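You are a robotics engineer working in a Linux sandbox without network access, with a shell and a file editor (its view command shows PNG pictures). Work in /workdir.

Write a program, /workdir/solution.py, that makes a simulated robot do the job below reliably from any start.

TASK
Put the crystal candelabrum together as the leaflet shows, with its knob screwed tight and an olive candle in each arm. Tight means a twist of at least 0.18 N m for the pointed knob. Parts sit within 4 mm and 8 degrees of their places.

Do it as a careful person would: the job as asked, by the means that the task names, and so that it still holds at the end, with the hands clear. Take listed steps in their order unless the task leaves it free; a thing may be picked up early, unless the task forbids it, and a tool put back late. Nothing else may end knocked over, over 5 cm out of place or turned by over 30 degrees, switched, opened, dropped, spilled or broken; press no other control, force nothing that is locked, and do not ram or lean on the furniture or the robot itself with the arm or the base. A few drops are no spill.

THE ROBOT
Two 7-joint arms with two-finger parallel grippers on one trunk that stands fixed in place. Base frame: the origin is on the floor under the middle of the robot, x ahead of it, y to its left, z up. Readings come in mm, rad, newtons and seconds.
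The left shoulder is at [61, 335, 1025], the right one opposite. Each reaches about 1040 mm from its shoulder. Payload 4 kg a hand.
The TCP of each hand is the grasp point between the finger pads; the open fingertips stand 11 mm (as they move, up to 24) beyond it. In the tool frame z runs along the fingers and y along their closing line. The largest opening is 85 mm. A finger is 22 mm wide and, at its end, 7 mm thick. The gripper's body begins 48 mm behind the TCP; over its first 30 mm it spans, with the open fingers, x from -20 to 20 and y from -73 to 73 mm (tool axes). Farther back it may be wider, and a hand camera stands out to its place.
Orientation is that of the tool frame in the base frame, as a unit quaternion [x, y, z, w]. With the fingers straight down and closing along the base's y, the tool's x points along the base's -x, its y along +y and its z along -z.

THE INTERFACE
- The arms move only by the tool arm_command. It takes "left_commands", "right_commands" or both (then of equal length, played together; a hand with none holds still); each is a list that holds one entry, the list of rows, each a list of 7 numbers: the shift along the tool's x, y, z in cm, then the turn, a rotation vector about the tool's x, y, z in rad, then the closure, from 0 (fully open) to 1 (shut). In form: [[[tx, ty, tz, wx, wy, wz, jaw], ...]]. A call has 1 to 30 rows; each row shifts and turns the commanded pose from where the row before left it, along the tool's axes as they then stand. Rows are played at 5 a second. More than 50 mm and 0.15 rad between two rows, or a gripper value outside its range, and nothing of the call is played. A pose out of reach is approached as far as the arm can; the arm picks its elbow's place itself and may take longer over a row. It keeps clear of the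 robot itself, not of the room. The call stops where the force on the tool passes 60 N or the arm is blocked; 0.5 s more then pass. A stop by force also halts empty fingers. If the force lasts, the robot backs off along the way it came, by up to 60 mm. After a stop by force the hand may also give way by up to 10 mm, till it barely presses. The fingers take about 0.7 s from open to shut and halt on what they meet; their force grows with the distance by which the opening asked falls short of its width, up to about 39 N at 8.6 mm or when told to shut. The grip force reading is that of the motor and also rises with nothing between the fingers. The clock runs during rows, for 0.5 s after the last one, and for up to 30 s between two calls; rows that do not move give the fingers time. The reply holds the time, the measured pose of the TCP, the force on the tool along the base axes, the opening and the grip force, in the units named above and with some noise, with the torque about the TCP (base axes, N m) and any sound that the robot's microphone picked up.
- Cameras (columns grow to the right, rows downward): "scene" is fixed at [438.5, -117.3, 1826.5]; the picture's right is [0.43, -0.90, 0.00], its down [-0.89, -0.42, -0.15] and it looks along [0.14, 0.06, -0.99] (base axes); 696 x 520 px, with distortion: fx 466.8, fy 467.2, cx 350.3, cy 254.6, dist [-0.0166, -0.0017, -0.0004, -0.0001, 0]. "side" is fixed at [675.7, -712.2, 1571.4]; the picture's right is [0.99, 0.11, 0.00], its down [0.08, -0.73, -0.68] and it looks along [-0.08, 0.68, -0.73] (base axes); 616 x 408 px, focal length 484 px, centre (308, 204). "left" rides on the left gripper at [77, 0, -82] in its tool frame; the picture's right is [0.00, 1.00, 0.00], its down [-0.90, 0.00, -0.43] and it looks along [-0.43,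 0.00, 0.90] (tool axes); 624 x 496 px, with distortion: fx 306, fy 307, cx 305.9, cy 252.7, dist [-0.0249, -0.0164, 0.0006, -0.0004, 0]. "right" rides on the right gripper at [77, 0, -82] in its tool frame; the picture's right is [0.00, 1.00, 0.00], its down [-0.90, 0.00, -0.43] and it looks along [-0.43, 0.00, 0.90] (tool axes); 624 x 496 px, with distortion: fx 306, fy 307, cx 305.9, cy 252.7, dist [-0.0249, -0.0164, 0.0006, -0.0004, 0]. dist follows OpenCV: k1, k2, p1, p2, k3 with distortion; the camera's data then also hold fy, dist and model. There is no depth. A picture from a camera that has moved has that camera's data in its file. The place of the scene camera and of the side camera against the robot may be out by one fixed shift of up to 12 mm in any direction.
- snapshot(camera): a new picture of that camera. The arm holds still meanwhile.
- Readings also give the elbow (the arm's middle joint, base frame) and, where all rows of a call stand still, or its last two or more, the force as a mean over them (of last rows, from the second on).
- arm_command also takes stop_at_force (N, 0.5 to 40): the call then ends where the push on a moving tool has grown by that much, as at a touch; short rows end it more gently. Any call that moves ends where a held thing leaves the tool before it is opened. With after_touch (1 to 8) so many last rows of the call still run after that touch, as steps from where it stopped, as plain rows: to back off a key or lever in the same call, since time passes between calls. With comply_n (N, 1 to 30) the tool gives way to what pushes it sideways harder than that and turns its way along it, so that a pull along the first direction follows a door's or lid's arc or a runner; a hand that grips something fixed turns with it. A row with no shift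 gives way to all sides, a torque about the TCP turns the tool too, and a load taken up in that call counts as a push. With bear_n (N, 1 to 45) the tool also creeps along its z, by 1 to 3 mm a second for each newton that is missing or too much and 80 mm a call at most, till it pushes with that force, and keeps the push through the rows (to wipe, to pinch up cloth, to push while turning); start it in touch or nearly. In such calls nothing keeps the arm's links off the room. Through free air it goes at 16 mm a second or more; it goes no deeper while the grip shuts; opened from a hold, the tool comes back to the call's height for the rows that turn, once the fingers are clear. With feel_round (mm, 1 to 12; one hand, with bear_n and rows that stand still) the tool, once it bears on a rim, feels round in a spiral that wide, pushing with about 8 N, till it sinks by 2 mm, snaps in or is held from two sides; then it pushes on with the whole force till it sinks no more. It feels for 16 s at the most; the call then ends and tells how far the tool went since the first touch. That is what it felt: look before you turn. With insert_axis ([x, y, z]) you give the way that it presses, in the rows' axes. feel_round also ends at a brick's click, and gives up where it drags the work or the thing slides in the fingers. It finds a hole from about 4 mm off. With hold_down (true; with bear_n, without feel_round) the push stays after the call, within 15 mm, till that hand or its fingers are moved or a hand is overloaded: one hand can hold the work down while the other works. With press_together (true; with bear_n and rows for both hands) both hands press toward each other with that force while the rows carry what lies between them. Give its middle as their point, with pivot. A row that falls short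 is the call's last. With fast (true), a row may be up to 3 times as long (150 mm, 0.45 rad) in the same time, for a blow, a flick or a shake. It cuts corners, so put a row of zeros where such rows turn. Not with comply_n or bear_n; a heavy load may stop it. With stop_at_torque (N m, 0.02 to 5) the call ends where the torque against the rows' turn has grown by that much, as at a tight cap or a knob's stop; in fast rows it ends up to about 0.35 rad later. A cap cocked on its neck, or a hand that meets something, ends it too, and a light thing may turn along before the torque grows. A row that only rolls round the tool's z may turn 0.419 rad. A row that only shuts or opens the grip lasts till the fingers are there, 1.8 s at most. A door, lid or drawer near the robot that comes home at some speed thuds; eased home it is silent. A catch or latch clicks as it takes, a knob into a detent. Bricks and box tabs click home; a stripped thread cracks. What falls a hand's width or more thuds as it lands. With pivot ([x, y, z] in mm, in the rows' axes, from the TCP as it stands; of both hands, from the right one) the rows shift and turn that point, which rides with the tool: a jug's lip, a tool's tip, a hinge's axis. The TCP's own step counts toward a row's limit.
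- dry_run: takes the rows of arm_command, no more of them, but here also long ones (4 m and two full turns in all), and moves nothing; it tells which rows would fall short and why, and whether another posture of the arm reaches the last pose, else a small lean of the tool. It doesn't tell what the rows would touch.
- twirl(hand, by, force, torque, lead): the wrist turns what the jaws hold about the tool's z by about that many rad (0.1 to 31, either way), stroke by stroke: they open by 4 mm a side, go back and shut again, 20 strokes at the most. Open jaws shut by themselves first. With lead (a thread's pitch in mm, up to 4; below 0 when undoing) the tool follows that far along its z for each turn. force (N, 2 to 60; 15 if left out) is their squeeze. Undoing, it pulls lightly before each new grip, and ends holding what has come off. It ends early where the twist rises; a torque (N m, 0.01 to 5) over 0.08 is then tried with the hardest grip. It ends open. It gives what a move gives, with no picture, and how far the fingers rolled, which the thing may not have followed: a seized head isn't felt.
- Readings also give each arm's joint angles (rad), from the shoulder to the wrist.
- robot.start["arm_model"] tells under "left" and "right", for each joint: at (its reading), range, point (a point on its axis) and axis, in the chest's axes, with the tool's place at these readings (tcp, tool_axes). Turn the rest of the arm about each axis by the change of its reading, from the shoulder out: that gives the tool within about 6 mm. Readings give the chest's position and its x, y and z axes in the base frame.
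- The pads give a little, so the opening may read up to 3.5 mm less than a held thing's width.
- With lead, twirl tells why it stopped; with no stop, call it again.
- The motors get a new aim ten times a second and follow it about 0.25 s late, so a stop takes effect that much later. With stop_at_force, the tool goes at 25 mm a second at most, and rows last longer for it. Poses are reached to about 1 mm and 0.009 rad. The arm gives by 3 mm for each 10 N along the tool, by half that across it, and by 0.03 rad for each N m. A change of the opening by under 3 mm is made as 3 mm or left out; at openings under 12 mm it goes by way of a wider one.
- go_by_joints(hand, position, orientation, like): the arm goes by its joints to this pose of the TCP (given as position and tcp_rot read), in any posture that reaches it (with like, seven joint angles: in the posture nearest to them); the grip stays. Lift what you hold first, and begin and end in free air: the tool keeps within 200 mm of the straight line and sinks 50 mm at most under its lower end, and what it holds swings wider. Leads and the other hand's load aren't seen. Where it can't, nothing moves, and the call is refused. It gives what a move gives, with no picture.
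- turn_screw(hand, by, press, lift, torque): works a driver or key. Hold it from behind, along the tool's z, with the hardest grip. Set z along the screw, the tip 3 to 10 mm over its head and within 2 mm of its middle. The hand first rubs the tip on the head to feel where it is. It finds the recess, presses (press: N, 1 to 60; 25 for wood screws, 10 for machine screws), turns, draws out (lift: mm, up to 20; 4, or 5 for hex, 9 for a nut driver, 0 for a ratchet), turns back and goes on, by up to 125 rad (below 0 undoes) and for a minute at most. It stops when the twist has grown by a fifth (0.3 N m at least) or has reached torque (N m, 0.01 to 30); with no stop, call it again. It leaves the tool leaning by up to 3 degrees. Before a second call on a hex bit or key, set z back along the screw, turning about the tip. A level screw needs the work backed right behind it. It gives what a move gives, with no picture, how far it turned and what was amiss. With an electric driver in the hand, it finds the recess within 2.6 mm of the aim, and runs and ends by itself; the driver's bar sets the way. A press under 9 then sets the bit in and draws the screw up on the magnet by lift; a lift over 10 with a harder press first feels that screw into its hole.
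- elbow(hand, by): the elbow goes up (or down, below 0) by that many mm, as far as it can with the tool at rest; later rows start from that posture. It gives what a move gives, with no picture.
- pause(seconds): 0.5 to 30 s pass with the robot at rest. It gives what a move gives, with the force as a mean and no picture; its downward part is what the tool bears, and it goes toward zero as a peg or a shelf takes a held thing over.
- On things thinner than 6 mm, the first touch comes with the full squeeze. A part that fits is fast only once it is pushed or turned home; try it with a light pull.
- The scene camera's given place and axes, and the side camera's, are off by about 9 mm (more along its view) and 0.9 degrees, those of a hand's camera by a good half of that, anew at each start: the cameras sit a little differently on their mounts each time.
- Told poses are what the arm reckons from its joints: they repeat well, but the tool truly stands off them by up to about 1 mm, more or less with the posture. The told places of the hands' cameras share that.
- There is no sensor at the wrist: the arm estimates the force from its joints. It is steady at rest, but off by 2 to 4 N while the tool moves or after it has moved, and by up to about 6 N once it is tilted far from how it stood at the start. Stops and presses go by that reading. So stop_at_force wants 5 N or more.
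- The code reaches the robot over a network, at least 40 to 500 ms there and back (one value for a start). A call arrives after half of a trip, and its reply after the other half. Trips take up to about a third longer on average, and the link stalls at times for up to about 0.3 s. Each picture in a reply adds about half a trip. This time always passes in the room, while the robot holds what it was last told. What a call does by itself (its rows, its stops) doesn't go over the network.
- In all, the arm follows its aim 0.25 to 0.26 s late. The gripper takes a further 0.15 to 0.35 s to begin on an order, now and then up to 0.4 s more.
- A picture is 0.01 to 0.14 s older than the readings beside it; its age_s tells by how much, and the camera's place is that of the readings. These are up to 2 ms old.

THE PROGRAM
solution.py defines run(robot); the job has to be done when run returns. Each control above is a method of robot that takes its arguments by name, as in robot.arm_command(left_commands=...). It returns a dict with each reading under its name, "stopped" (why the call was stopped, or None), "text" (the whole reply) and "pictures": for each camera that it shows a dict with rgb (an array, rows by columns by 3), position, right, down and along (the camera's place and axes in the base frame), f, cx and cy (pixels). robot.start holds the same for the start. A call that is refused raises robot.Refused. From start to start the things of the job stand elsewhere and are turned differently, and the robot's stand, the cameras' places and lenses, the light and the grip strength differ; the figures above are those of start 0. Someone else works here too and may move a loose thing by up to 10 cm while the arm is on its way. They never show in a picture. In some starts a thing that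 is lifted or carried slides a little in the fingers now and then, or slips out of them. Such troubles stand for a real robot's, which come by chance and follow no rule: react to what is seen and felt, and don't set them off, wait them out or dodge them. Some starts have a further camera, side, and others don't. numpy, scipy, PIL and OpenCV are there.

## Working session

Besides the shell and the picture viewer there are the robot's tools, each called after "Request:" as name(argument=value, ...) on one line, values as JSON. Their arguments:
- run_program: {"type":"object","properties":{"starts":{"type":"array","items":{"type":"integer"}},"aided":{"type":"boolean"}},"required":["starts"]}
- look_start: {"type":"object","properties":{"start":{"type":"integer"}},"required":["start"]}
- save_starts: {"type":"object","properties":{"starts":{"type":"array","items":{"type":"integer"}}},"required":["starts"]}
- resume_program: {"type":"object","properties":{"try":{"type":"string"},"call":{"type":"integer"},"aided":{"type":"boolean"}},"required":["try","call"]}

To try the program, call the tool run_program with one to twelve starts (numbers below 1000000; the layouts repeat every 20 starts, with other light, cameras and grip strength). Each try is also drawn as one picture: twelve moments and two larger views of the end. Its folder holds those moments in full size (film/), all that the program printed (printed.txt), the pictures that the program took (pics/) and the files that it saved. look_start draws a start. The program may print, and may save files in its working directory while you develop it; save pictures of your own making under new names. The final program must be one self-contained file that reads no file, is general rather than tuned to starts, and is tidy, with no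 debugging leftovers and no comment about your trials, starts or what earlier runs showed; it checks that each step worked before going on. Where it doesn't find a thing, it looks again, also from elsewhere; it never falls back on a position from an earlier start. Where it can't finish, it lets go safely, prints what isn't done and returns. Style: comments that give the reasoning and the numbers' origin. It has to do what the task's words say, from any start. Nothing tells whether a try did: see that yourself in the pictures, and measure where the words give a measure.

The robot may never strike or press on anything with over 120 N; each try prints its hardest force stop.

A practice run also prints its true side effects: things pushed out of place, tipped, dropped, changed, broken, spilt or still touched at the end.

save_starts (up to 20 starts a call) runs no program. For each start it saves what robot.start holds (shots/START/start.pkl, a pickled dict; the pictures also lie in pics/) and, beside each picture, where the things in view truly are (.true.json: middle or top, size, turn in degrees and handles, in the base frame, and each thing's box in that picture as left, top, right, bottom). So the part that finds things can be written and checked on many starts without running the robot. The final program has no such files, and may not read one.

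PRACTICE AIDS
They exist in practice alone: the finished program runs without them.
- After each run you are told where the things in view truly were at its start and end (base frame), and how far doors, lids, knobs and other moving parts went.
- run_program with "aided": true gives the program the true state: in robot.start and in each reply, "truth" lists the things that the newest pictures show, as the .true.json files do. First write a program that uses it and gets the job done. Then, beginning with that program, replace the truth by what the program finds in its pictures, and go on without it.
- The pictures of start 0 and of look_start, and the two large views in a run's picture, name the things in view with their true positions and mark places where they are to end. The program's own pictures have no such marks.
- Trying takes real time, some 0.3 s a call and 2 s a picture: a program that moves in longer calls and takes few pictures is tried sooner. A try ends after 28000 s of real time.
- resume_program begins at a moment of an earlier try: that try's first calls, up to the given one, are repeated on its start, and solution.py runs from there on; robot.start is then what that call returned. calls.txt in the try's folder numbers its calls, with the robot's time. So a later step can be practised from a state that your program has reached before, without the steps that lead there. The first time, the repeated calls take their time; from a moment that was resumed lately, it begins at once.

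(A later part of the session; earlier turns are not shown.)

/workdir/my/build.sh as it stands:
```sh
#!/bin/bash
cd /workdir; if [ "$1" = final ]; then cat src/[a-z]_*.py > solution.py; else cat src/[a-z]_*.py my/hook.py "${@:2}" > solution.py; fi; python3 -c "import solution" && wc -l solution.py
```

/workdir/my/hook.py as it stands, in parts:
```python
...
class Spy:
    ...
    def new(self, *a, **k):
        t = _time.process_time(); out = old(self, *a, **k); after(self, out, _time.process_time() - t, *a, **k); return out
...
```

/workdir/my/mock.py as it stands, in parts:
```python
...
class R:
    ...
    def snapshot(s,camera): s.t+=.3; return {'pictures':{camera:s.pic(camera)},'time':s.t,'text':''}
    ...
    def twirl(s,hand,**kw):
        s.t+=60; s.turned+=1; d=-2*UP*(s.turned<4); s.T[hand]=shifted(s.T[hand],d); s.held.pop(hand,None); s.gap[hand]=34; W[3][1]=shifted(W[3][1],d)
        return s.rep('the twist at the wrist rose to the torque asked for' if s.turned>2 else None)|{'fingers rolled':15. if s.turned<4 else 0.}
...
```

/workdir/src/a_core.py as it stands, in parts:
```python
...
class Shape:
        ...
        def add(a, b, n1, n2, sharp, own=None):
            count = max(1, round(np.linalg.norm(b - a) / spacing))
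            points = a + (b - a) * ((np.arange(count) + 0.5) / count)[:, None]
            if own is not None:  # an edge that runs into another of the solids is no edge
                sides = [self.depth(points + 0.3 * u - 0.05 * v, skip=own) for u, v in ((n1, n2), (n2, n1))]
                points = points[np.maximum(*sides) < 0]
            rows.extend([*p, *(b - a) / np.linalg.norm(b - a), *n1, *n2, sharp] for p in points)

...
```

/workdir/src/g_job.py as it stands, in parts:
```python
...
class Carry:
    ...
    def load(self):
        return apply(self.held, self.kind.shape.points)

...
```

```bash
cd /workdir; my/build.sh final; rm -rf my/src_027; cp -r src my/src_027; cp solution.py my/final_027.py; tail -5 solution.py
```

```text
1780 solution.py
        print(f"stopped: {mishap}; not in place:", ", ".join(f"{n} {name}" for name, n in left.items() if n))
    try:
        job.bench.use(None)
    except (Mishap, robot.Refused) as mishap:
        print("while parking the hands:", mishap)
```

Request:
run_program(starts=[89,90,91,92,93,94,95,96,97])

```text
start 89: the program ran to its end; ended at 929 s after 365 calls; force stops 0; side effects: none; picture: runs/027_start89/film.png
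truly, at the start (base frame, mm): large crystal bead middle [670.0, 125.0, 771.0], turned -90.0 degrees; small crystal bead middle [660.0, -135.0, 763.0], turned -90.0 degrees; slotted hub middle [575.0, 125.0, 756.0], turned -90.0 degrees; candle arm middle [751.0, 266.0, 781.0], turned -90.0 degrees; candle arm middle [689.0, 266.0, 781.0], turned -90.0 degrees; candle arm middle [627.0, 266.0, 781.0], turned -90.0 degrees; candle arm middle [565.0, 266.0, 781.0], turned -90.0 degrees; crystal drip ring middle [710.0, -220.0, 750.0], turned -90.0 degrees; crystal drip ring middle [710.0, -315.0, 750.0], turned -90.0 degrees; crystal drip ring middle [792.0, -220.0, 750.0], turned -90.0 degrees; crystal drip ring middle [792.0, -315.0, 750.0], turned -90.0 degrees; olive candle middle [560.0, -230.0, 807.0], turned -90.0 degrees; olive candle middle [560.0, -310.0, 807.0], turned -90.0 degrees; olive candle middle [625.0, -230.0, 807.0], turned -90.0 degrees; olive candle middle [625.0, -310.0, 807.0], turned -90.0 degrees; pointed knob middle [575.0, -135.0, 763.0], turned -90.0 degrees
truly, at the end (base frame, mm): large crystal bead middle [606.0, -11.0, 807.0], turned -90.0 degrees; small crystal bead middle [605.0, -10.0, 873.0], turned -90.0 degrees; slotted hub middle [604.0, -11.0, 844.0], turned -90.0 degrees; candle arm middle [544.0, -11.0, 869.0], turned 180.0 degrees; candle arm middle [604.0, -72.0, 869.0], turned -90.0 degrees; candle arm middle [605.0, 50.0, 869.0], turned 90.0 degrees; candle arm middle [665.0, -11.0, 869.0], turned 0.0 degrees; crystal drip ring middle [606.0, 78.0, 884.0], turned -97.0 degrees; crystal drip ring middle [693.0, -11.0, 884.0], turned -90.0 degrees; crystal drip ring middle [515.0, -10.0, 884.0], turned -23.0 degrees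; crystal drip ring middle [604.0, -101.0, 884.0], turned -90.0 degrees; olive candle middle [603.0, -102.0, 945.0], turned -90.0 degrees; olive candle middle [696.0, -11.0, 945.0], turned -91.0 degrees; olive candle middle [513.0, -10.0, 945.0], turned -93.0 degrees; olive candle middle [605.0, 80.0, 945.0], turned -92.0 degrees; pointed knob middle [605.0, -10.0, 909.0], turned -116.0 degrees
done: the candelabrum is together

start 90: the program ran to its end; ended at 844 s after 389 calls; force stops 0; side effects: none; picture: runs/027_start90/film.png
truly, at the start (base frame, mm): large crystal bead middle [670.0, 125.0, 771.0], turned -90.0 degrees; small crystal bead middle [660.0, -135.0, 763.0], turned -90.0 degrees; slotted hub middle [575.0, 125.0, 756.0], turned -90.0 degrees; candle arm middle [751.0, 266.0, 781.0], turned -90.0 degrees; candle arm middle [689.0, 266.0, 781.0], turned -90.0 degrees; candle arm middle [627.0, 266.0, 781.0], turned -90.0 degrees; candle arm middle [565.0, 266.0, 781.0], turned -90.0 degrees; crystal drip ring middle [710.0, -220.0, 750.0], turned -90.0 degrees; crystal drip ring middle [710.0, -315.0, 750.0], turned -90.0 degrees; crystal drip ring middle [792.0, -220.0, 750.0], turned -90.0 degrees; crystal drip ring middle [792.0, -315.0, 750.0], turned -90.0 degrees; olive candle middle [560.0, -230.0, 807.0], turned -90.0 degrees; olive candle middle [560.0, -310.0, 807.0], turned -90.0 degrees; olive candle middle [625.0, -230.0, 807.0], turned -90.0 degrees; olive candle middle [625.0, -310.0, 807.0], turned -90.0 degrees; pointed knob middle [575.0, -135.0, 763.0], turned -90.0 degrees
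truly, at the end (base frame, mm): large crystal bead middle [606.0, -11.0, 807.0], turned -90.0 degrees; small crystal bead middle [605.0, -10.0, 873.0], turned -90.0 degrees; slotted hub middle [605.0, -11.0, 844.0], turned -90.0 degrees; candle arm middle [545.0, -10.0, 869.0], turned 180.0 degrees; candle arm middle [605.0, -71.0, 869.0], turned -90.0 degrees; candle arm middle [605.0, 50.0, 869.0], turned 90.0 degrees; candle arm middle [666.0, -11.0, 869.0], turned 0.0 degrees; crystal drip ring middle [695.0, -11.0, 884.0], turned -92.0 degrees; crystal drip ring middle [605.0, 78.0, 884.0], turned -86.0 degrees; crystal drip ring middle [516.0, -9.0, 884.0], turned -28.0 degrees; crystal drip ring middle [605.0, -100.0, 884.0], turned -30.0 degrees; olive candle middle [605.0, -102.0, 945.0], turned -90.0 degrees; olive candle middle [697.0, -11.0, 945.0], turned -105.0 degrees; olive candle middle [514.0, -9.0, 945.0], turned -90.0 degrees; olive candle middle [605.0, 81.0, 945.0], turned -90.0 degrees; pointed knob middle [605.0, -10.0, 909.0], turned -125.0 degrees
done: the candelabrum is together

start 91: the program ran to its end; ended at 810 s after 408 calls; force stops 0; side effects: none; picture: runs/027_start91/film.png
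truly, at the start (base frame, mm): large crystal bead middle [670.0, 125.0, 771.0], turned -90.0 degrees; small crystal bead middle [660.0, -135.0, 763.0], turned -90.0 degrees; slotted hub middle [575.0, 125.0, 756.0], turned -90.0 degrees; candle arm middle [751.0, 266.0, 781.0], turned -90.0 degrees; candle arm middle [689.0, 266.0, 781.0], turned -90.0 degrees; candle arm middle [627.0, 266.0, 781.0], turned -90.0 degrees; candle arm middle [565.0, 266.0, 781.0], turned -90.0 degrees; crystal drip ring middle [710.0, -220.0, 750.0], turned -90.0 degrees; crystal drip ring middle [710.0, -315.0, 750.0], turned -90.0 degrees; crystal drip ring middle [792.0, -220.0, 750.0], turned -90.0 degrees; crystal drip ring middle [792.0, -315.0, 750.0], turned -90.0 degrees; olive candle middle [560.0, -230.0, 807.0], turned -90.0 degrees; olive candle middle [560.0, -310.0, 807.0], turned -90.0 degrees; olive candle middle [625.0, -230.0, 807.0], turned -90.0 degrees; olive candle middle [625.0, -310.0, 807.0], turned -90.0 degrees; pointed knob middle [575.0, -135.0, 763.0], turned -90.0 degrees
truly, at the end (base frame, mm): large crystal bead middle [605.0, -10.0, 807.0], turned -90.0 degrees; small crystal bead middle [606.0, -9.0, 873.0], turned -89.0 degrees; slotted hub middle [606.0, -10.0, 844.0], turned -90.0 degrees; candle arm middle [545.0, -10.0, 869.0], turned 180.0 degrees; candle arm middle [606.0, 51.0, 869.0], turned 90.0 degrees; candle arm middle [606.0, -71.0, 869.0], turned -90.0 degrees; candle arm middle [666.0, -9.0, 869.0], turned 0.0 degrees; crystal drip ring middle [606.0, 79.0, 884.0], turned -90.0 degrees; crystal drip ring middle [695.0, -9.0, 884.0], turned -120.0 degrees; crystal drip ring middle [517.0, -10.0, 884.0], turned -90.0 degrees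; crystal drip ring middle [607.0, -99.0, 884.0], turned -90.0 degrees; olive candle middle [515.0, -9.0, 945.0], turned -90.0 degrees; olive candle middle [697.0, -9.0, 945.0], turned -92.0 degrees; olive candle middle [607.0, -101.0, 945.0], turned -90.0 degrees; olive candle middle [606.0, 82.0, 945.0], turned -89.0 degrees; pointed knob middle [605.0, -10.0, 909.0], turned -60.0 degrees
knob: the knob is not where it was
done: the candelabrum is together

start 92: the program ran to its end; ended at 777 s after 369 calls; force stops 0; side effects: none; picture: runs/027_start92/film.png
truly, at the start (base frame, mm): large crystal bead middle [670.0, 125.0, 771.0], turned -90.0 degrees; small crystal bead middle [660.0, -135.0, 763.0], turned -90.0 degrees; slotted hub middle [575.0, 125.0, 756.0], turned -90.0 degrees; candle arm middle [751.0, 266.0, 781.0], turned -90.0 degrees; candle arm middle [689.0, 266.0, 781.0], turned -90.0 degrees; candle arm middle [627.0, 266.0, 781.0], turned -90.0 degrees; candle arm middle [565.0, 266.0, 781.0], turned -90.0 degrees; crystal drip ring middle [710.0, -220.0, 750.0], turned -90.0 degrees; crystal drip ring middle [710.0, -315.0, 750.0], turned -90.0 degrees; crystal drip ring middle [792.0, -220.0, 750.0], turned -90.0 degrees; crystal drip ring middle [792.0, -315.0, 750.0], turned -90.0 degrees; olive candle middle [560.0, -230.0, 807.0], turned -90.0 degrees; olive candle middle [560.0, -310.0, 807.0], turned -90.0 degrees; olive candle middle [625.0, -230.0, 807.0], turned -90.0 degrees; olive candle middle [625.0, -310.0, 807.0], turned -90.0 degrees; pointed knob middle [575.0, -135.0, 763.0], turned -90.0 degrees
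truly, at the end (base frame, mm): large crystal bead middle [605.0, -11.0, 807.0], turned -91.0 degrees; small crystal bead middle [605.0, -10.0, 873.0], turned -90.0 degrees; slotted hub middle [605.0, -10.0, 844.0], turned -90.0 degrees; candle arm middle [605.0, -71.0, 869.0], turned -90.0 degrees; candle arm middle [605.0, 51.0, 869.0], turned 90.0 degrees; candle arm middle [545.0, -10.0, 869.0], turned 180.0 degrees; candle arm middle [666.0, -10.0, 869.0], turned 0.0 degrees; crystal drip ring middle [605.0, 79.0, 884.0], turned -89.0 degrees; crystal drip ring middle [695.0, -10.0, 884.0], turned -121.0 degrees; crystal drip ring middle [517.0, -10.0, 884.0], turned -121.0 degrees; crystal drip ring middle [606.0, -99.0, 884.0], turned -92.0 degrees; olive candle middle [514.0, -9.0, 945.0], turned -90.0 degrees; olive candle middle [605.0, 82.0, 945.0], turned -89.0 degrees; olive candle middle [697.0, -10.0, 945.0], turned -76.0 degrees; olive candle middle [605.0, -101.0, 945.0], turned -90.0 degrees; pointed knob middle [605.0, -10.0, 909.0], turned -142.0 degrees
done: the candelabrum is together

start 93: the program ran to its end; ended at 861 s after 352 calls; force stops 0; side effects: none; picture: runs/027_start93/film.png
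truly, at the start (base frame, mm): large crystal bead middle [670.0, 125.0, 771.0], turned -90.0 degrees; small crystal bead middle [660.0, -135.0, 763.0], turned -90.0 degrees; slotted hub middle [575.0, 125.0, 756.0], turned -90.0 degrees; candle arm middle [751.0, 266.0, 781.0], turned -90.0 degrees; candle arm middle [689.0, 266.0, 781.0], turned -90.0 degrees; candle arm middle [627.0, 266.0, 781.0], turned -90.0 degrees; candle arm middle [565.0, 266.0, 781.0], turned -90.0 degrees; crystal drip ring middle [710.0, -220.0, 750.0], turned -90.0 degrees; crystal drip ring middle [710.0, -315.0, 750.0], turned -90.0 degrees; crystal drip ring middle [792.0, -220.0, 750.0], turned -90.0 degrees; crystal drip ring middle [792.0, -315.0, 750.0], turned -90.0 degrees; olive candle middle [560.0, -230.0, 807.0], turned -90.0 degrees; olive candle middle [560.0, -310.0, 807.0], turned -90.0 degrees; olive candle middle [625.0, -230.0, 807.0], turned -90.0 degrees; olive candle middle [625.0, -310.0, 807.0], turned -90.0 degrees; pointed knob middle [575.0, -135.0, 763.0], turned -90.0 degrees
truly, at the end (base frame, mm): large crystal bead middle [605.0, -10.0, 807.0], turned -90.0 degrees; small crystal bead middle [606.0, -9.0, 873.0], turned -90.0 degrees; slotted hub middle [605.0, -10.0, 844.0], turned -90.0 degrees; candle arm middle [545.0, -10.0, 869.0], turned 180.0 degrees; candle arm middle [605.0, 51.0, 869.0], turned 90.0 degrees; candle arm middle [606.0, -71.0, 869.0], turned -90.0 degrees; candle arm middle [666.0, -10.0, 869.0], turned 0.0 degrees; crystal drip ring middle [606.0, 80.0, 884.0], turned -80.0 degrees; crystal drip ring middle [694.0, -10.0, 884.0], turned -121.0 degrees; crystal drip ring middle [606.0, -99.0, 884.0], turned -79.0 degrees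; crystal drip ring middle [515.0, -10.0, 884.0], turned -90.0 degrees; olive candle middle [606.0, 81.0, 945.0], turned -92.0 degrees; olive candle middle [697.0, -10.0, 945.0], turned -90.0 degrees; olive candle middle [607.0, -101.0, 945.0], turned -92.0 degrees; olive candle middle [514.0, -10.0, 945.0], turned -90.0 degrees; pointed knob middle [605.0, -10.0, 909.0], turned -120.0 degrees
done: the candelabrum is together

start 94: the program ran to its end; ended at 832 s after 369 calls; force stops 0; side effects: none; picture: runs/027_start94/film.png
truly, at the start (base frame, mm): large crystal bead middle [670.0, 125.0, 771.0], turned -90.0 degrees; small crystal bead middle [660.0, -135.0, 763.0], turned -90.0 degrees; slotted hub middle [575.0, 125.0, 756.0], turned -90.0 degrees; candle arm middle [751.0, 266.0, 781.0], turned -90.0 degrees; candle arm middle [689.0, 266.0, 781.0], turned -90.0 degrees; candle arm middle [627.0, 266.0, 781.0], turned -90.0 degrees; candle arm middle [565.0, 266.0, 781.0], turned -90.0 degrees; crystal drip ring middle [710.0, -220.0, 750.0], turned -90.0 degrees; crystal drip ring middle [710.0, -315.0, 750.0], turned -90.0 degrees; crystal drip ring middle [792.0, -220.0, 750.0], turned -90.0 degrees; crystal drip ring middle [792.0, -315.0, 750.0], turned -90.0 degrees; olive candle middle [560.0, -230.0, 807.0], turned -90.0 degrees; olive candle middle [560.0, -310.0, 807.0], turned -90.0 degrees; olive candle middle [625.0, -230.0, 807.0], turned -90.0 degrees; olive candle middle [625.0, -310.0, 807.0], turned -90.0 degrees; pointed knob middle [575.0, -135.0, 763.0], turned -90.0 degrees
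truly, at the end (base frame, mm): large crystal bead middle [605.0, -10.0, 807.0], turned -91.0 degrees; small crystal bead middle [605.0, -9.0, 873.0], turned -89.0 degrees; slotted hub middle [605.0, -10.0, 844.0], turned -90.0 degrees; candle arm middle [605.0, -71.0, 869.0], turned -90.0 degrees; candle arm middle [605.0, 50.0, 869.0], turned 90.0 degrees; candle arm middle [544.0, -11.0, 869.0], turned -180.0 degrees; candle arm middle [666.0, -10.0, 869.0], turned 0.0 degrees; crystal drip ring middle [604.0, 79.0, 884.0], turned -90.0 degrees; crystal drip ring middle [695.0, -10.0, 884.0], turned -90.0 degrees; crystal drip ring middle [516.0, -10.0, 884.0], turned -85.0 degrees; crystal drip ring middle [606.0, -99.0, 884.0], turned -87.0 degrees; olive candle middle [605.0, 81.0, 945.0], turned -89.0 degrees; olive candle middle [697.0, -10.0, 945.0], turned -91.0 degrees; olive candle middle [605.0, -102.0, 945.0], turned -92.0 degrees; olive candle middle [514.0, -10.0, 945.0], turned -90.0 degrees; pointed knob middle [605.0, -10.0, 909.0], turned -110.0 degrees
done: the candelabrum is together

start 95: the program ran to its end; ended at 816 s after 353 calls; force stops 0; side effects: none; picture: runs/027_start95/film.png
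truly, at the start (base frame, mm): large crystal bead middle [670.0, 125.0, 771.0], turned -90.0 degrees; small crystal bead middle [660.0, -135.0, 763.0], turned -90.0 degrees; slotted hub middle [575.0, 125.0, 756.0], turned -90.0 degrees; candle arm middle [751.0, 266.0, 781.0], turned -90.0 degrees; candle arm middle [689.0, 266.0, 781.0], turned -90.0 degrees; candle arm middle [627.0, 266.0, 781.0], turned -90.0 degrees; candle arm middle [565.0, 266.0, 781.0], turned -90.0 degrees; crystal drip ring middle [710.0, -220.0, 750.0], turned -90.0 degrees; crystal drip ring middle [710.0, -315.0, 750.0], turned -90.0 degrees; crystal drip ring middle [792.0, -220.0, 750.0], turned -90.0 degrees; crystal drip ring middle [792.0, -315.0, 750.0], turned -90.0 degrees; olive candle middle [560.0, -230.0, 807.0], turned -90.0 degrees; olive candle middle [560.0, -310.0, 807.0], turned -90.0 degrees; olive candle middle [625.0, -230.0, 807.0], turned -90.0 degrees; olive candle middle [625.0, -310.0, 807.0], turned -90.0 degrees; pointed knob middle [575.0, -135.0, 763.0], turned -90.0 degrees
truly, at the end (base frame, mm): large crystal bead middle [605.0, -11.0, 807.0], turned -90.0 degrees; small crystal bead middle [606.0, -9.0, 873.0], turned -90.0 degrees; slotted hub middle [605.0, -10.0, 844.0], turned -90.0 degrees; candle arm middle [605.0, -70.0, 869.0], turned -90.0 degrees; candle arm middle [545.0, -9.0, 869.0], turned 180.0 degrees; candle arm middle [606.0, 51.0, 869.0], turned 90.0 degrees; candle arm middle [666.0, -10.0, 869.0], turned 0.0 degrees; crystal drip ring middle [605.0, 80.0, 884.0], turned -90.0 degrees; crystal drip ring middle [694.0, -10.0, 884.0], turned -120.0 degrees; crystal drip ring middle [605.0, -98.0, 884.0], turned -98.0 degrees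; crystal drip ring middle [516.0, -9.0, 884.0], turned -91.0 degrees; olive candle middle [697.0, -10.0, 945.0], turned -75.0 degrees; olive candle middle [514.0, -9.0, 945.0], turned -90.0 degrees; olive candle middle [606.0, -101.0, 945.0], turned -90.0 degrees; olive candle middle [606.0, 82.0, 945.0], turned -90.0 degrees; pointed knob middle [605.0, -10.0, 909.0], turned -131.0 degrees
done: the candelabrum is together

start 96: the program ran to its end; ended at 819 s after 369 calls; force stops 0; side effects: none; picture: runs/027_start96/film.png
truly, at the start (base frame, mm): large crystal bead middle [670.0, 125.0, 771.0], turned -90.0 degrees; small crystal bead middle [660.0, -135.0, 763.0], turned -90.0 degrees; slotted hub middle [575.0, 125.0, 756.0], turned -90.0 degrees; candle arm middle [751.0, 266.0, 781.0], turned -90.0 degrees; candle arm middle [689.0, 266.0, 781.0], turned -90.0 degrees; candle arm middle [627.0, 266.0, 781.0], turned -90.0 degrees; candle arm middle [565.0, 266.0, 781.0], turned -90.0 degrees; crystal drip ring middle [710.0, -220.0, 750.0], turned -90.0 degrees; crystal drip ring middle [710.0, -315.0, 750.0], turned -90.0 degrees; crystal drip ring middle [792.0, -220.0, 750.0], turned -90.0 degrees; crystal drip ring middle [792.0, -315.0, 750.0], turned -90.0 degrees; olive candle middle [560.0, -230.0, 807.0], turned -90.0 degrees; olive candle middle [560.0, -310.0, 807.0], turned -90.0 degrees; olive candle middle [625.0, -230.0, 807.0], turned -90.0 degrees; olive candle middle [625.0, -310.0, 807.0], turned -90.0 degrees; pointed knob middle [575.0, -135.0, 763.0], turned -90.0 degrees
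truly, at the end (base frame, mm): large crystal bead middle [607.0, -10.0, 807.0], turned -90.0 degrees; small crystal bead middle [605.0, -10.0, 873.0], turned -91.0 degrees; slotted hub middle [606.0, -10.0, 844.0], turned -90.0 degrees; candle arm middle [606.0, -71.0, 869.0], turned -90.0 degrees; candle arm middle [606.0, 51.0, 869.0], turned 90.0 degrees; candle arm middle [546.0, -10.0, 869.0], turned -180.0 degrees; candle arm middle [667.0, -10.0, 869.0], turned 0.0 degrees; crystal drip ring middle [607.0, -98.0, 884.0], turned -90.0 degrees; crystal drip ring middle [695.0, -11.0, 884.0], turned -118.0 degrees; crystal drip ring middle [517.0, -10.0, 884.0], turned -91.0 degrees; crystal drip ring middle [606.0, 80.0, 884.0], turned -60.0 degrees; olive candle middle [515.0, -10.0, 945.0], turned -90.0 degrees; olive candle middle [698.0, -10.0, 945.0], turned -90.0 degrees; olive candle middle [607.0, -101.0, 945.0], turned -90.0 degrees; olive candle middle [607.0, 82.0, 945.0], turned -90.0 degrees; pointed knob middle [606.0, -10.0, 909.0], turned -123.0 degrees
done: the candelabrum is together

start 97: the program ran to its end; ended at 758 s after 388 calls; force stops 0; side effects: none; picture: runs/027_start97/film.png
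truly, at the start (base frame, mm): large crystal bead middle [670.0, 125.0, 771.0], turned -90.0 degrees; small crystal bead middle [660.0, -135.0, 763.0], turned -90.0 degrees; slotted hub middle [575.0, 125.0, 756.0], turned -90.0 degrees; candle arm middle [751.0, 266.0, 781.0], turned -90.0 degrees; candle arm middle [689.0, 266.0, 781.0], turned -90.0 degrees; candle arm middle [627.0, 266.0, 781.0], turned -90.0 degrees; candle arm middle [565.0, 266.0, 781.0], turned -90.0 degrees; crystal drip ring middle [710.0, -220.0, 750.0], turned -90.0 degrees; crystal drip ring middle [710.0, -315.0, 750.0], turned -90.0 degrees; crystal drip ring middle [792.0, -220.0, 750.0], turned -90.0 degrees; crystal drip ring middle [792.0, -315.0, 750.0], turned -90.0 degrees; olive candle middle [560.0, -230.0, 807.0], turned -90.0 degrees; olive candle middle [560.0, -310.0, 807.0], turned -90.0 degrees; olive candle middle [625.0, -230.0, 807.0], turned -90.0 degrees; olive candle middle [625.0, -310.0, 807.0], turned -90.0 degrees; pointed knob middle [575.0, -135.0, 763.0], turned -90.0 degrees
truly, at the end (base frame, mm): large crystal bead middle [602.0, 0.0, 807.0], turned -94.0 degrees; small crystal bead middle [602.0, 1.0, 873.0], turned -92.0 degrees; slotted hub middle [602.0, 0.0, 844.0], turned 176.0 degrees; candle arm middle [751.0, 266.0, 781.0], turned -90.0 degrees; candle arm middle [689.0, 266.0, 781.0], turned -90.0 degrees; candle arm middle [627.0, 266.0, 781.0], turned -90.0 degrees; candle arm middle [565.0, 266.0, 781.0], turned -90.0 degrees; crystal drip ring middle [710.0, -220.0, 750.0], turned -90.0 degrees; crystal drip ring middle [710.0, -315.0, 750.0], turned -90.0 degrees; crystal drip ring middle [792.0, -220.0, 750.0], turned -90.0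 degrees; crystal drip ring middle [792.0, -315.0, 750.0], turned -90.0 degrees; olive candle middle [560.0, -230.0, 807.0], turned -90.0 degrees; olive candle middle [560.0, -310.0, 807.0], turned -90.0 degrees; olive candle middle [625.0, -230.0, 807.0], turned -90.0 degrees; olive candle middle [625.0, -310.0, 807.0], turned -90.0 degrees; pointed knob middle [602.0, 1.0, 909.0], turned -135.0 degrees
hub: the hub is not where it was
knob: the knob does not show in its place
knob: the knob does not get tight
knob: no loose knob is to be seen
knob: no loose knob is to be seen
knob: no loose knob is to be seen
knob: no loose knob is to be seen
knob: no loose knob is to be seen
knob: no loose knob is to be seen
knob: no loose knob is to be seen
knob: no loose knob is to be seen
stopped: gave up on the knob; not in place: 4 arm, 4 ring, 4 candle
```

```bash
cd /workdir; ls runs/027_start97; ls runs/027_start97/pics | head -80 | tr '\n' ' '; sed -n 25,200p runs/027_start97/calls.txt | cut -c1-200
```

```text
calls.txt
film
film.png
pics
printed.txt
solution.py
000_left.json 000_left.png 000_right.json 000_right.png 000_scene.json 000_scene.png 000_side.json 000_side.png 003_right.json 003_right.png 006_left.json 006_left.png 011_right.json 011_right.png 015_right.json 015_right.png 018_right.json 018_right.png 022_right.json 022_right.png 027_left.json 027_left.png 031_left.json 031_left.png 034_left.json 034_left.png 038_left.json 038_left.png 042_left.json 042_left.png 049_left.json 049_left.png 065_left.json 065_left.png 068_left.json 068_left.png 073_left.json 073_left.png 076_left.json 076_left.png 080_left.json 080_left.png 083_left.json 083_left.png 088_right.json 088_right.png 091_right.json 091_right.png 095_right.json 095_right.png 098_right.json 098_right.png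 103_left.json 103_left.png 111_left.json 111_left.png 120_left.json 120_left.png 125_right.json 125_right.png 132_right.json 132_right.png 141_right.json 141_right.png 145_right.json 145_right.png 152_right.json 152_right.png 169_right.json 169_right.png 173_right.json 173_right.png 177_right.json 177_right.png 180_right.json 180_right.png 183_right.json 183_right.png 187_left.json 187_left.png 25 43.3 s dry_run
26 46.1 s arm_command
27 46.1 s snapshot
28 46.2 s dry_run
29 48.6 s arm_command
30 48.7 s snapshot
31 53.3 s dry_run
32 57.1 s arm_command
33 57.1 s snapshot
34 60.0 s arm_command
35 62.0 s arm_command
36 62.7 s arm_command
37 64.3 s arm_command
38 67.1 s arm_command
39 67.1 s snapshot
40 68.6 s arm_command
41 69.8 s arm_command
42 70.8 s arm_command
43 71.9 s arm_command
44 73.1 s arm_command
45 74.1 s arm_command
46 80.6 s arm_command
47 82.5 s arm_command
48 83.7 s arm_command
49 84.4 s arm_command
50 86.0 s arm_command
51 86.1 s snapshot
52 86.5 s dry_run
53 89.6 s arm_command
54 89.7 s snapshot
55 91.3 s arm_command
56 91.4 s dry_run
57 93.2 s arm_command
58 93.3 s snapshot
59 93.4 s dry_run
60 95.3 s arm_command
61 95.4 s snapshot
62 95.5 s dry_run
63 97.4 s arm_command
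64 97.5 s snapshot
65 97.6 s dry_run
66 99.6 s arm_command
67 99.6 s snapshot
68 102.5 s arm_command
69 102.5 s dry_run
70 105.3 s arm_command
71 105.4 s snapshot
72 105.5 s dry_run
73 107.5 s arm_command
74 107.5 s snapshot
75 107.7 s dry_run
76 109.5 s arm_command
77 109.6 s snapshot
78 109.7 s dry_run
79 111.6 s arm_command
80 111.7 s snapshot
81 118.9 s arm_command
82 119.0 s dry_run
83 124.7 s arm_command
84 124.8 s snapshot
85 127.7 s arm_command
86 129.6 s arm_command
87 130.3 s arm_command
88 131.9 s arm_command
89 136.7 s arm_command
90 136.8 s snapshot
91 138.3 s arm_command
92 139.2 s arm_command
93 140.2 s arm_command
94 145.8 s arm_command
95 146.9 s arm_command
96 147.7 s arm_command
97 149.3 s arm_command
98 149.3 s snapshot
99 153.4 s arm_command
100 153.5 s dry_run
101 157.0 s arm_command
102 157.2 s snapshot
103 159.9 s arm_command
104 161.8 s arm_command
105 162.6 s arm_command
106 164.2 s arm_command
107 166.9 s arm_command
108 167.0 s snapshot
109 168.6 s arm_command
110 169.8 s arm_command
111 170.7 s arm_command
112 175.5 s arm_command
113 176.7 s arm_command
114 177.5 s arm_command
115 179.1 s arm_command
116 179.1 s snapshot
117 179.8 s dry_run
118 182.5 s arm_command
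119 182.6 s snapshot
120 185.3 s arm_command
121 186.9 s arm_command
122 187.7 s arm_command
123 189.3 s arm_command
124 191.9 s arm_command
125 191.9 s snapshot
126 193.4 s arm_command
127 194.6 s arm_command
128 195.6 s arm_command
129 197.7 s arm_command
130 207.1 s arm_command
131 271.7 s twirl
132 343.7 s twirl
133 384.1 s twirl
134 395.7 s twirl
135 396.7 s arm_command
136 397.4 s arm_command
137 399.0 s arm_command
138 399.1 s snapshot
139 400.8 s arm_command
140 400.8 s dry_run
141 403.6 s arm_command
142 403.6 s snapshot
143 403.8 s dry_run
144 405.7 s arm_command
145 405.8 s snapshot
146 405.9 s dry_run
147 407.7 s arm_command
148 407.8 s snapshot
149 407.9 s dry_run
150 409.9 s arm_command
151 410.0 s snapshot
152 413.2 s arm_command
153 413.3 s dry_run
154 416.4 s arm_command
155 416.5 s snapshot
156 416.6 s dry_run
157 418.6 s arm_command
158 418.7 s snapshot
159 418.8 s dry_run
160 420.6 s arm_command
161 420.7 s snapshot
162 420.8 s dry_run
163 422.8 s arm_command
164 422.8 s snapshot
165 430.8 s arm_command
166 431.6 s arm_command
167 434.2 s arm_command
168 437.4 s arm_command
169 477.9 s twirl
170 510.7 s twirl
171 531.1 s twirl
172 533.2 s twirl
173 535.2 s twirl
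174 537.3 s twirl
175 539.4 s twirl
176 541.5 s twirl
177 543.5 s twirl
178 545.6 s twirl
179 547.0 s arm_command
180 547.0 s dry_run
181 549.6 s arm_command
182 549.7 s snapshot
183 549.8 s dry_run
184 551.8 s arm_command
185 551.8 s snapshot
186 552.0 s dry_run
187 553.8 s arm_command
188 553.9 s snapshot
189 554.0 s dry_run
190 556.0 s arm_command
191 556.0 s snapshot
192 559.1 s arm_command
193 559.2 s dry_run
194 562.3 s arm_command
195 562.4 s snapshot
196 562.5 s dry_run
197 564.5 s arm_command
198 564.6 s snapshot
199 564.7 s dry_run
200 566.5 s arm_command
```

View /workdir/runs/027_start97/film.png

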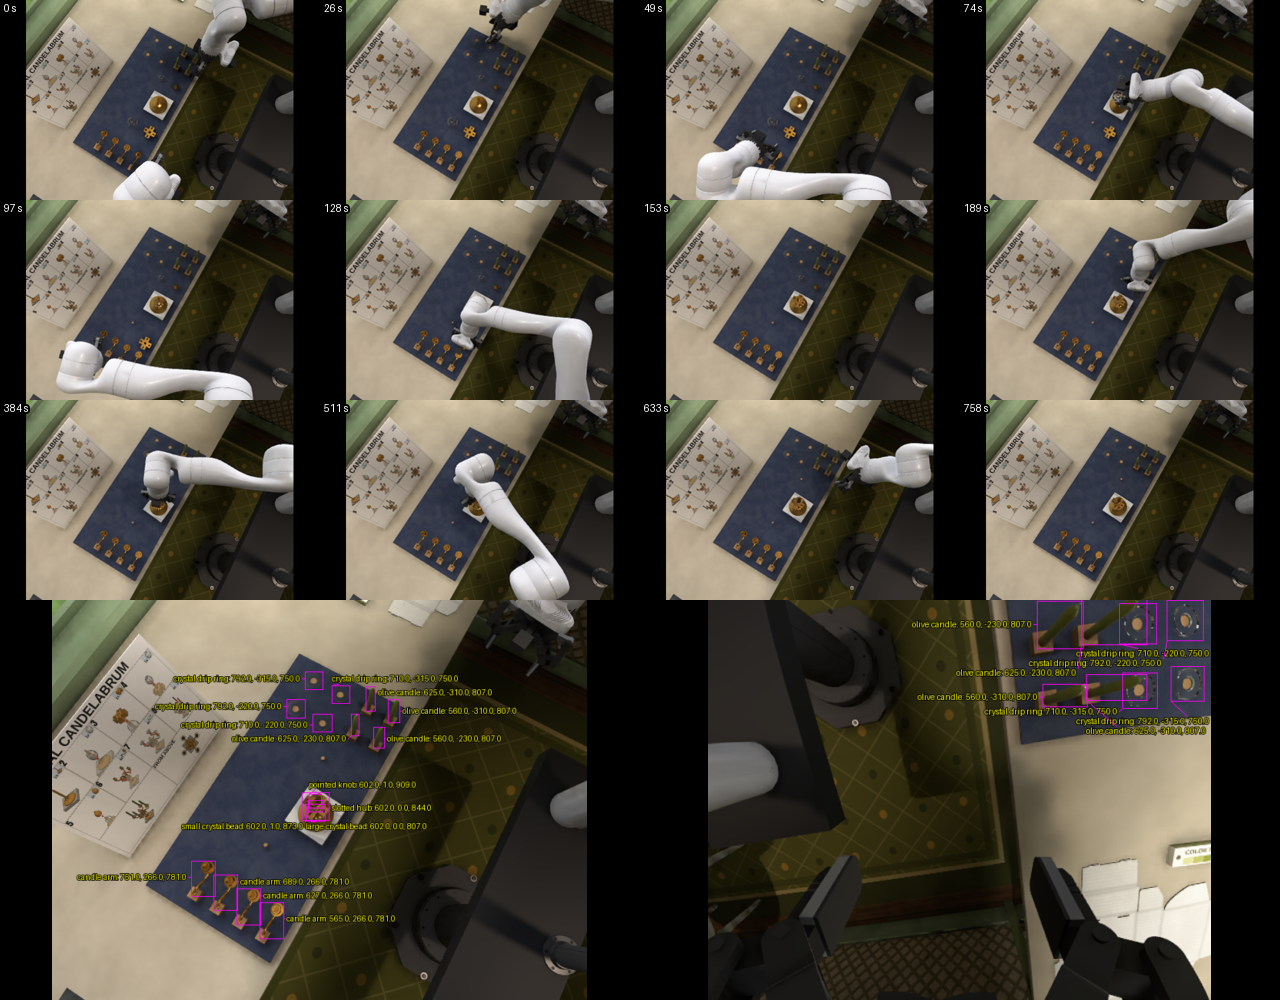

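```bash
cd /workdir; ls runs/027_start97/pics/*.png | xargs -n1 basename | tr '\n' ' '; echo; cat runs/027_start97/pics/152_right.json | cut -c1-600; ls runs/027_start97/film; python3 - <<'EOF'
from PIL import Image, ImageDraw
ns=['120_left','125_right','132_right','141_right','145_right','152_right']
import os
d='runs/027_start97/pics/'
im=Image.new('RGB',(624*3,496*2))
for i,n in enumerate(ns):
    p=Image.open(d+n+'.png'); ImageDraw.Draw(p).text((5,5),n,fill='yellow'); im.paste(p,(624*(i%3),496*(i//3)))
im.save('/tmp/v.png')
EOF
```

```text
000_left.png 000_right.png 000_scene.png 000_side.png 003_right.png 006_left.png 011_right.png 015_right.png 018_right.png 022_right.png 027_left.png 031_left.png 034_left.png 038_left.png 042_left.png 049_left.png 065_left.png 068_left.png 073_left.png 076_left.png 080_left.png 083_left.png 088_right.png 091_right.png 095_right.png 098_right.png 103_left.png 111_left.png 120_left.png 125_right.png 132_right.png 141_right.png 145_right.png 152_right.png 169_right.png 173_right.png 177_right.png 180_right.png 183_right.png 187_left.png 190_left.png 193_left.png 196_left.png 218_left.png 221_left.png 224_left.png 227_left.png 231_right.png 234_right.png 237_right.png 241_right.png 245_right.png 248_right.png 251_right.png 254_right.png 258_left.png 261_left.png 264_left.png 267_left.png 272_left.png 275_left.png 278_left.png 281_left.png 285_right.png 288_right.png 291_right.png 294_right.png 298_right.png 301_right.png 304_right.png 308_right.png 312_left.png 315_left.png 318_left.png 321_left.png 325_left.png 328_left.png 331_left.png 334_left.png 338_right.png 342_right.png 345_right.png 348_right.png 352_right.png 355_right.png 358_right.png 361_right.png 365_left.png 368_left.png 371_left.png 374_left.png 379_left.png 382_left.png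 385_left.png 388_left.png 392_right.png 395_right.png 398_right.png 401_right.png 405_right.png 408_right.png 411_right.png 414_right.png 419_left.png 422_left.png 425_left.png 428_left.png 
{"position": [584.7, 62.2, 1036.2], "right": [0.9651, 0.2617, 0.0007], "down": [0.2365, -0.8734, 0.4259], "along": [0.1121, -0.4109, -0.9048], "f": 306.0, "cx": 305.9, "cy": 252.7, "fy": 307.0, "dist": [-0.0249, -0.0164, 0.0006, -0.0004, 0], "model": "radial", "age_s": 0.049}
00_0s.png
01_26s.png
02_49s.png
03_74s.png
04_97s.png
05_128s.png
06_153s.png
07_189s.png
08_384s.png
09_511s.png
10_633s.png
11_758s.png
```

View /tmp/v.png

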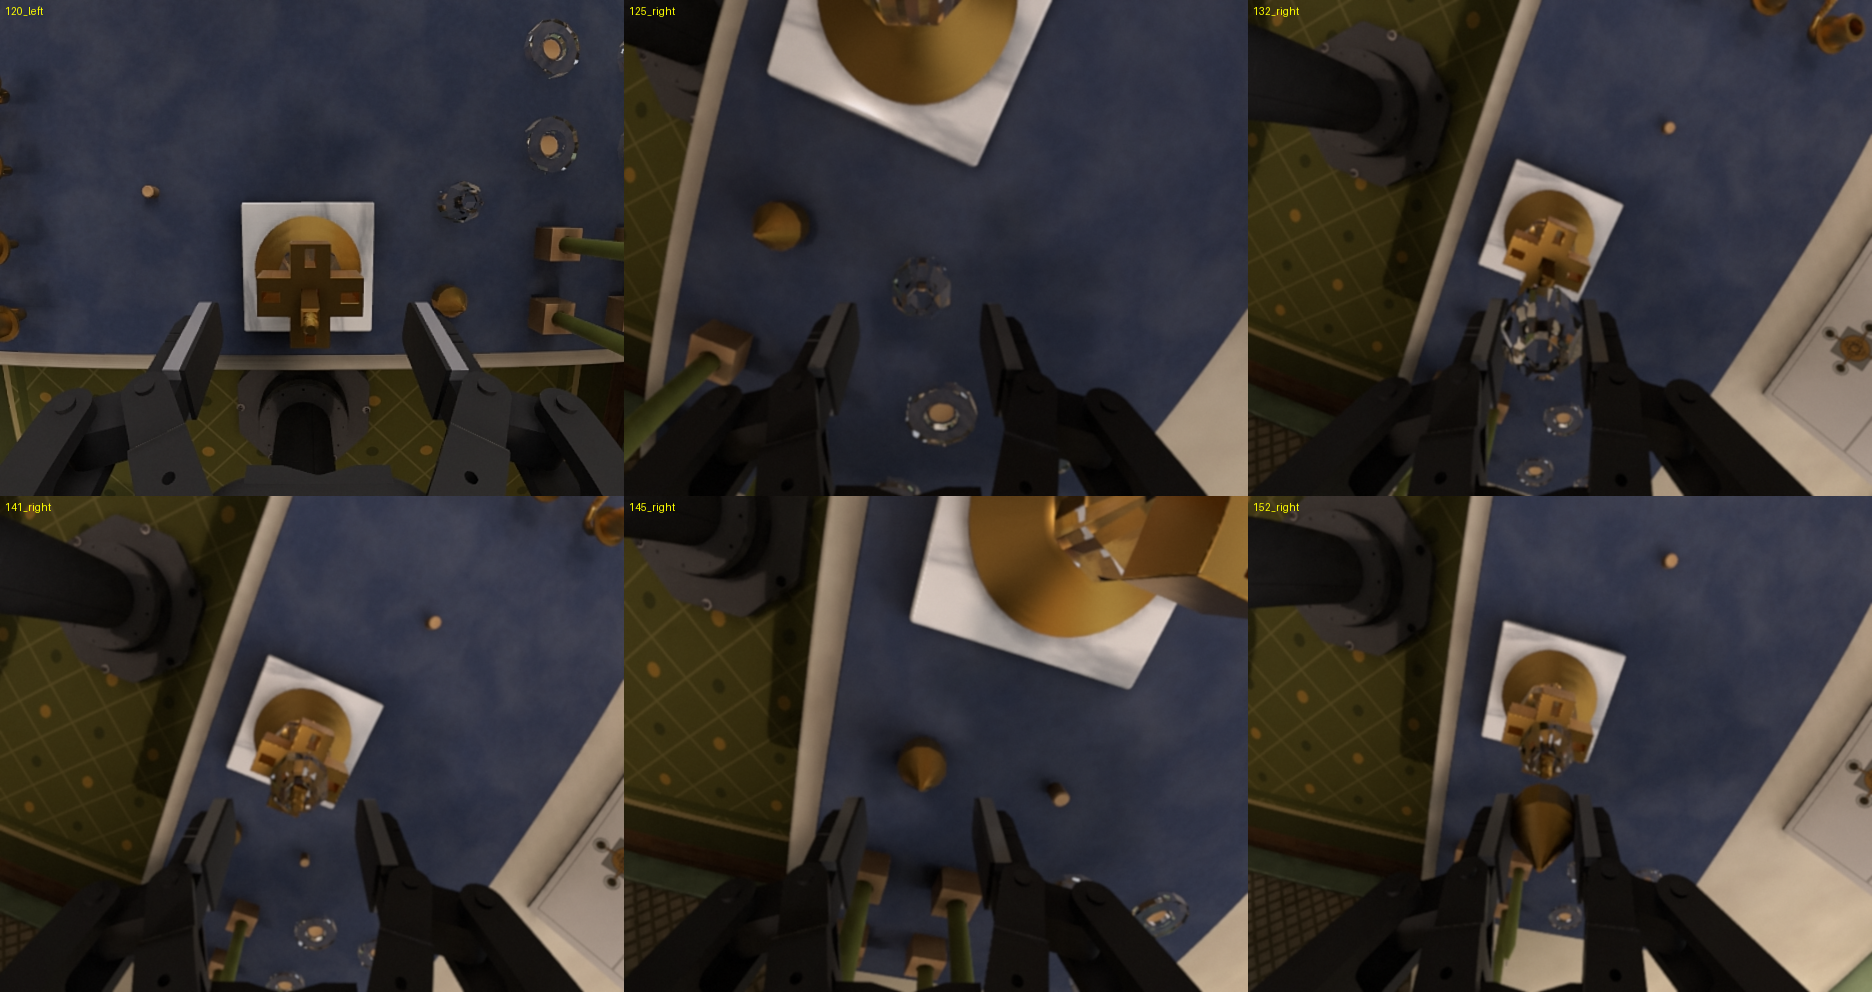

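```bash
cd /workdir; python3 - <<'EOF'
from PIL import Image, ImageDraw
import json
ns=['169_right','173_right','183_right','187_left','196_left','218_left']
d='runs/027_start97/pics/'
im=Image.new('RGB',(624*3,496*2))
for i,n in enumerate(ns):
    p=Image.open(d+n+'.png'); ImageDraw.Draw(p).text((5,5),n,fill='yellow'); im.paste(p,(624*(i%3),496*(i//3)))
    print(n,json.load(open(d+n+'.json'))['position'])
im.save('/tmp/v.png')
EOF
cat my/rig.py | head -60
```

```text
169_right [620.1, -78.3, 1046.6]
173_right [514.4, -171.2, 1120.8]
183_right [697.9, -210.0, 1100.3]
187_left [697.0, 187.8, 1098.7]
196_left [514.5, 149.0, 1121.0]
218_left [730.6, 82.9, 1079.9]


# ---- resume rig
def load_job(robot, run, n):
    s = pickle.load(open(f'/workdir/runs/{run}/state_{n:03d}.pkl', 'rb')); K = {k.name: k for k in KINDS}
    rep = robot.pause(seconds=0.5); j = Job.__new__(Job); j.robot = robot; j.carry = None
    b = j.bench = Bench.__new__(Bench); b.hands = []
    for side, (told, mount, off) in zip(('right', 'left'), s['hands']):
        h = Hand.__new__(Hand); h.robot, h.side, h.sign = robot, side, 1 if side == 'left' else -1
        h.shoulder = np.add(rep['chest position'], (61, 335 * h.sign, 0)); h.offset = off; h.read(rep); h.asked_gap = h.gap
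        h.mount, h.told_mount, h.calibrated = mount, told, True; h.balance = s.get('balances', [np.ones(3)] * 2)[side == 'left']; b.hands.append(h)
    b.busy = b.hands[s['busy']]; b.base = s['base']; b.mat = s['mat']; b.level = b.base[2, 3]; b.reliefs = {}; b.guides = []; b.views = []; b.variations = itertools.cycle(VARIATIONS)
    b.loose = [Thing(K[k], T) for k, T in s['loose']]; b.placed = [Thing(K[k], T) for k, T in s['placed']]; b.stands = [(BLOCK, T) if not isinstance(T, tuple) else (globals()[T[0]], T[1]) for T in s['stands']]
    return j
def hub_slots(j):
    hub = j.bench.add_guide(HUB.shape, [t for t in j.bench.placed if t.kind is HUB][0].at, play=1.5, twist=4)
    S = [Slot(ARM, hub, pose(yaw=yaw) @ pose((SLOT_RADIUS, 0, 22 - ARM.travel))) for yaw in (0, 90, 180, 270)]
    return {round(heading(s.seat[:, 0]) / 90) % 4 * 90: s for s in S}
```

View /tmp/v.png

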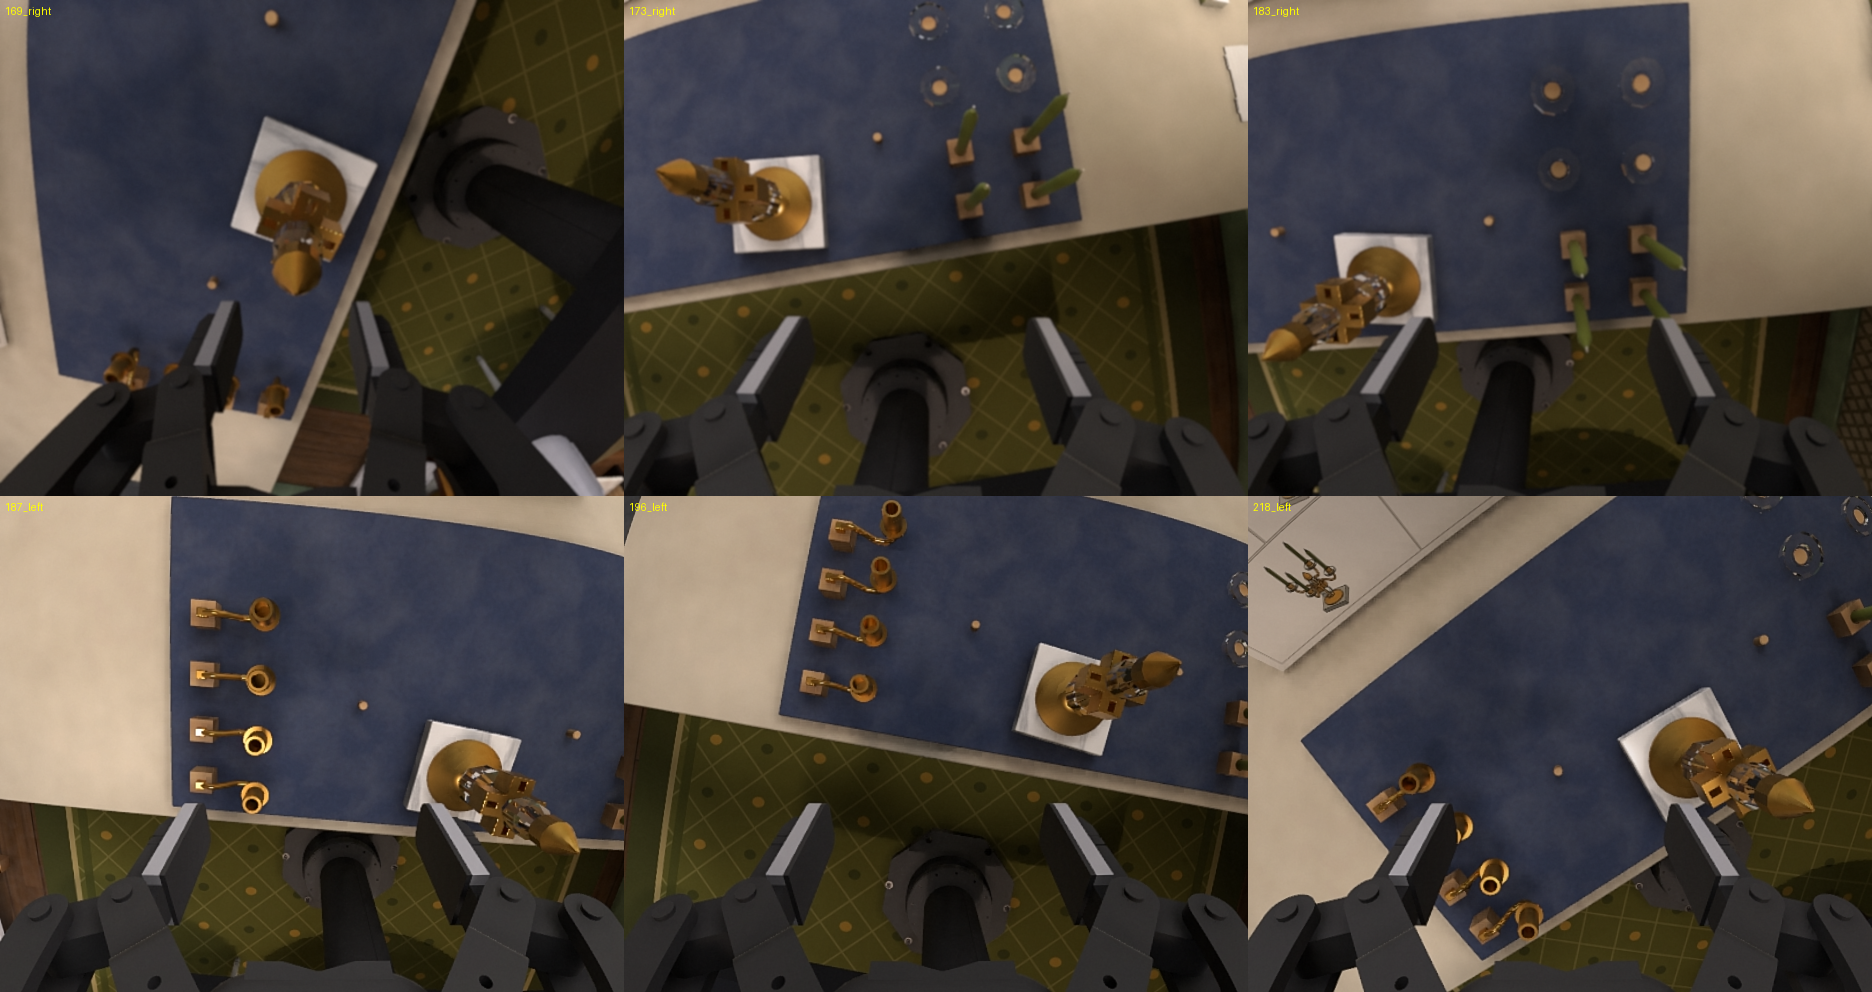

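```bash
cd /workdir; cat > solution.py <<'EOF'
import numpy as np
def show(robot, tag):
    r = robot.snapshot(camera='side')
    r2 = robot.snapshot(camera='scene')
    t = r['truth'] + r2['truth']
    seen = set()
    for x in t:
        n = x.get('name')
        if n and any(w in n for w in ('bead', 'hub', 'knob', 'base')) and n not in seen:
            seen.add(n); print(tag, {k: v for k, v in x.items() if k in ('name', 'middle', 'turn', 'turned')})
def brief(r):
    print(r['stopped'], r['right_position'], r['right_tcp_rot'], r['right_force'], r['right_wrist_torque'], r['right_finger_gap'], r.get('fingers rolled'), r.get('strokes'), r['time'], r['right_joint angles'])
def run(robot):
    print(robot.start['text'][:1500])
    try: show(robot, 'before')
    except Exception as e: print('ERR', repr(e), str(robot.snapshot(camera='scene').get('truth'))[:500]); return
    for call in range(5):
        r = robot.twirl(hand='right', by=31, force=20, torque=0.3, lead=1.0)
        brief(r); show(robot, call)
        if 'torque asked' in (r['stopped'] or '') and abs(r['fingers rolled']) < 0.3: break
    raise RuntimeError('experiment only')
EOF
```

```text
(no output)
```

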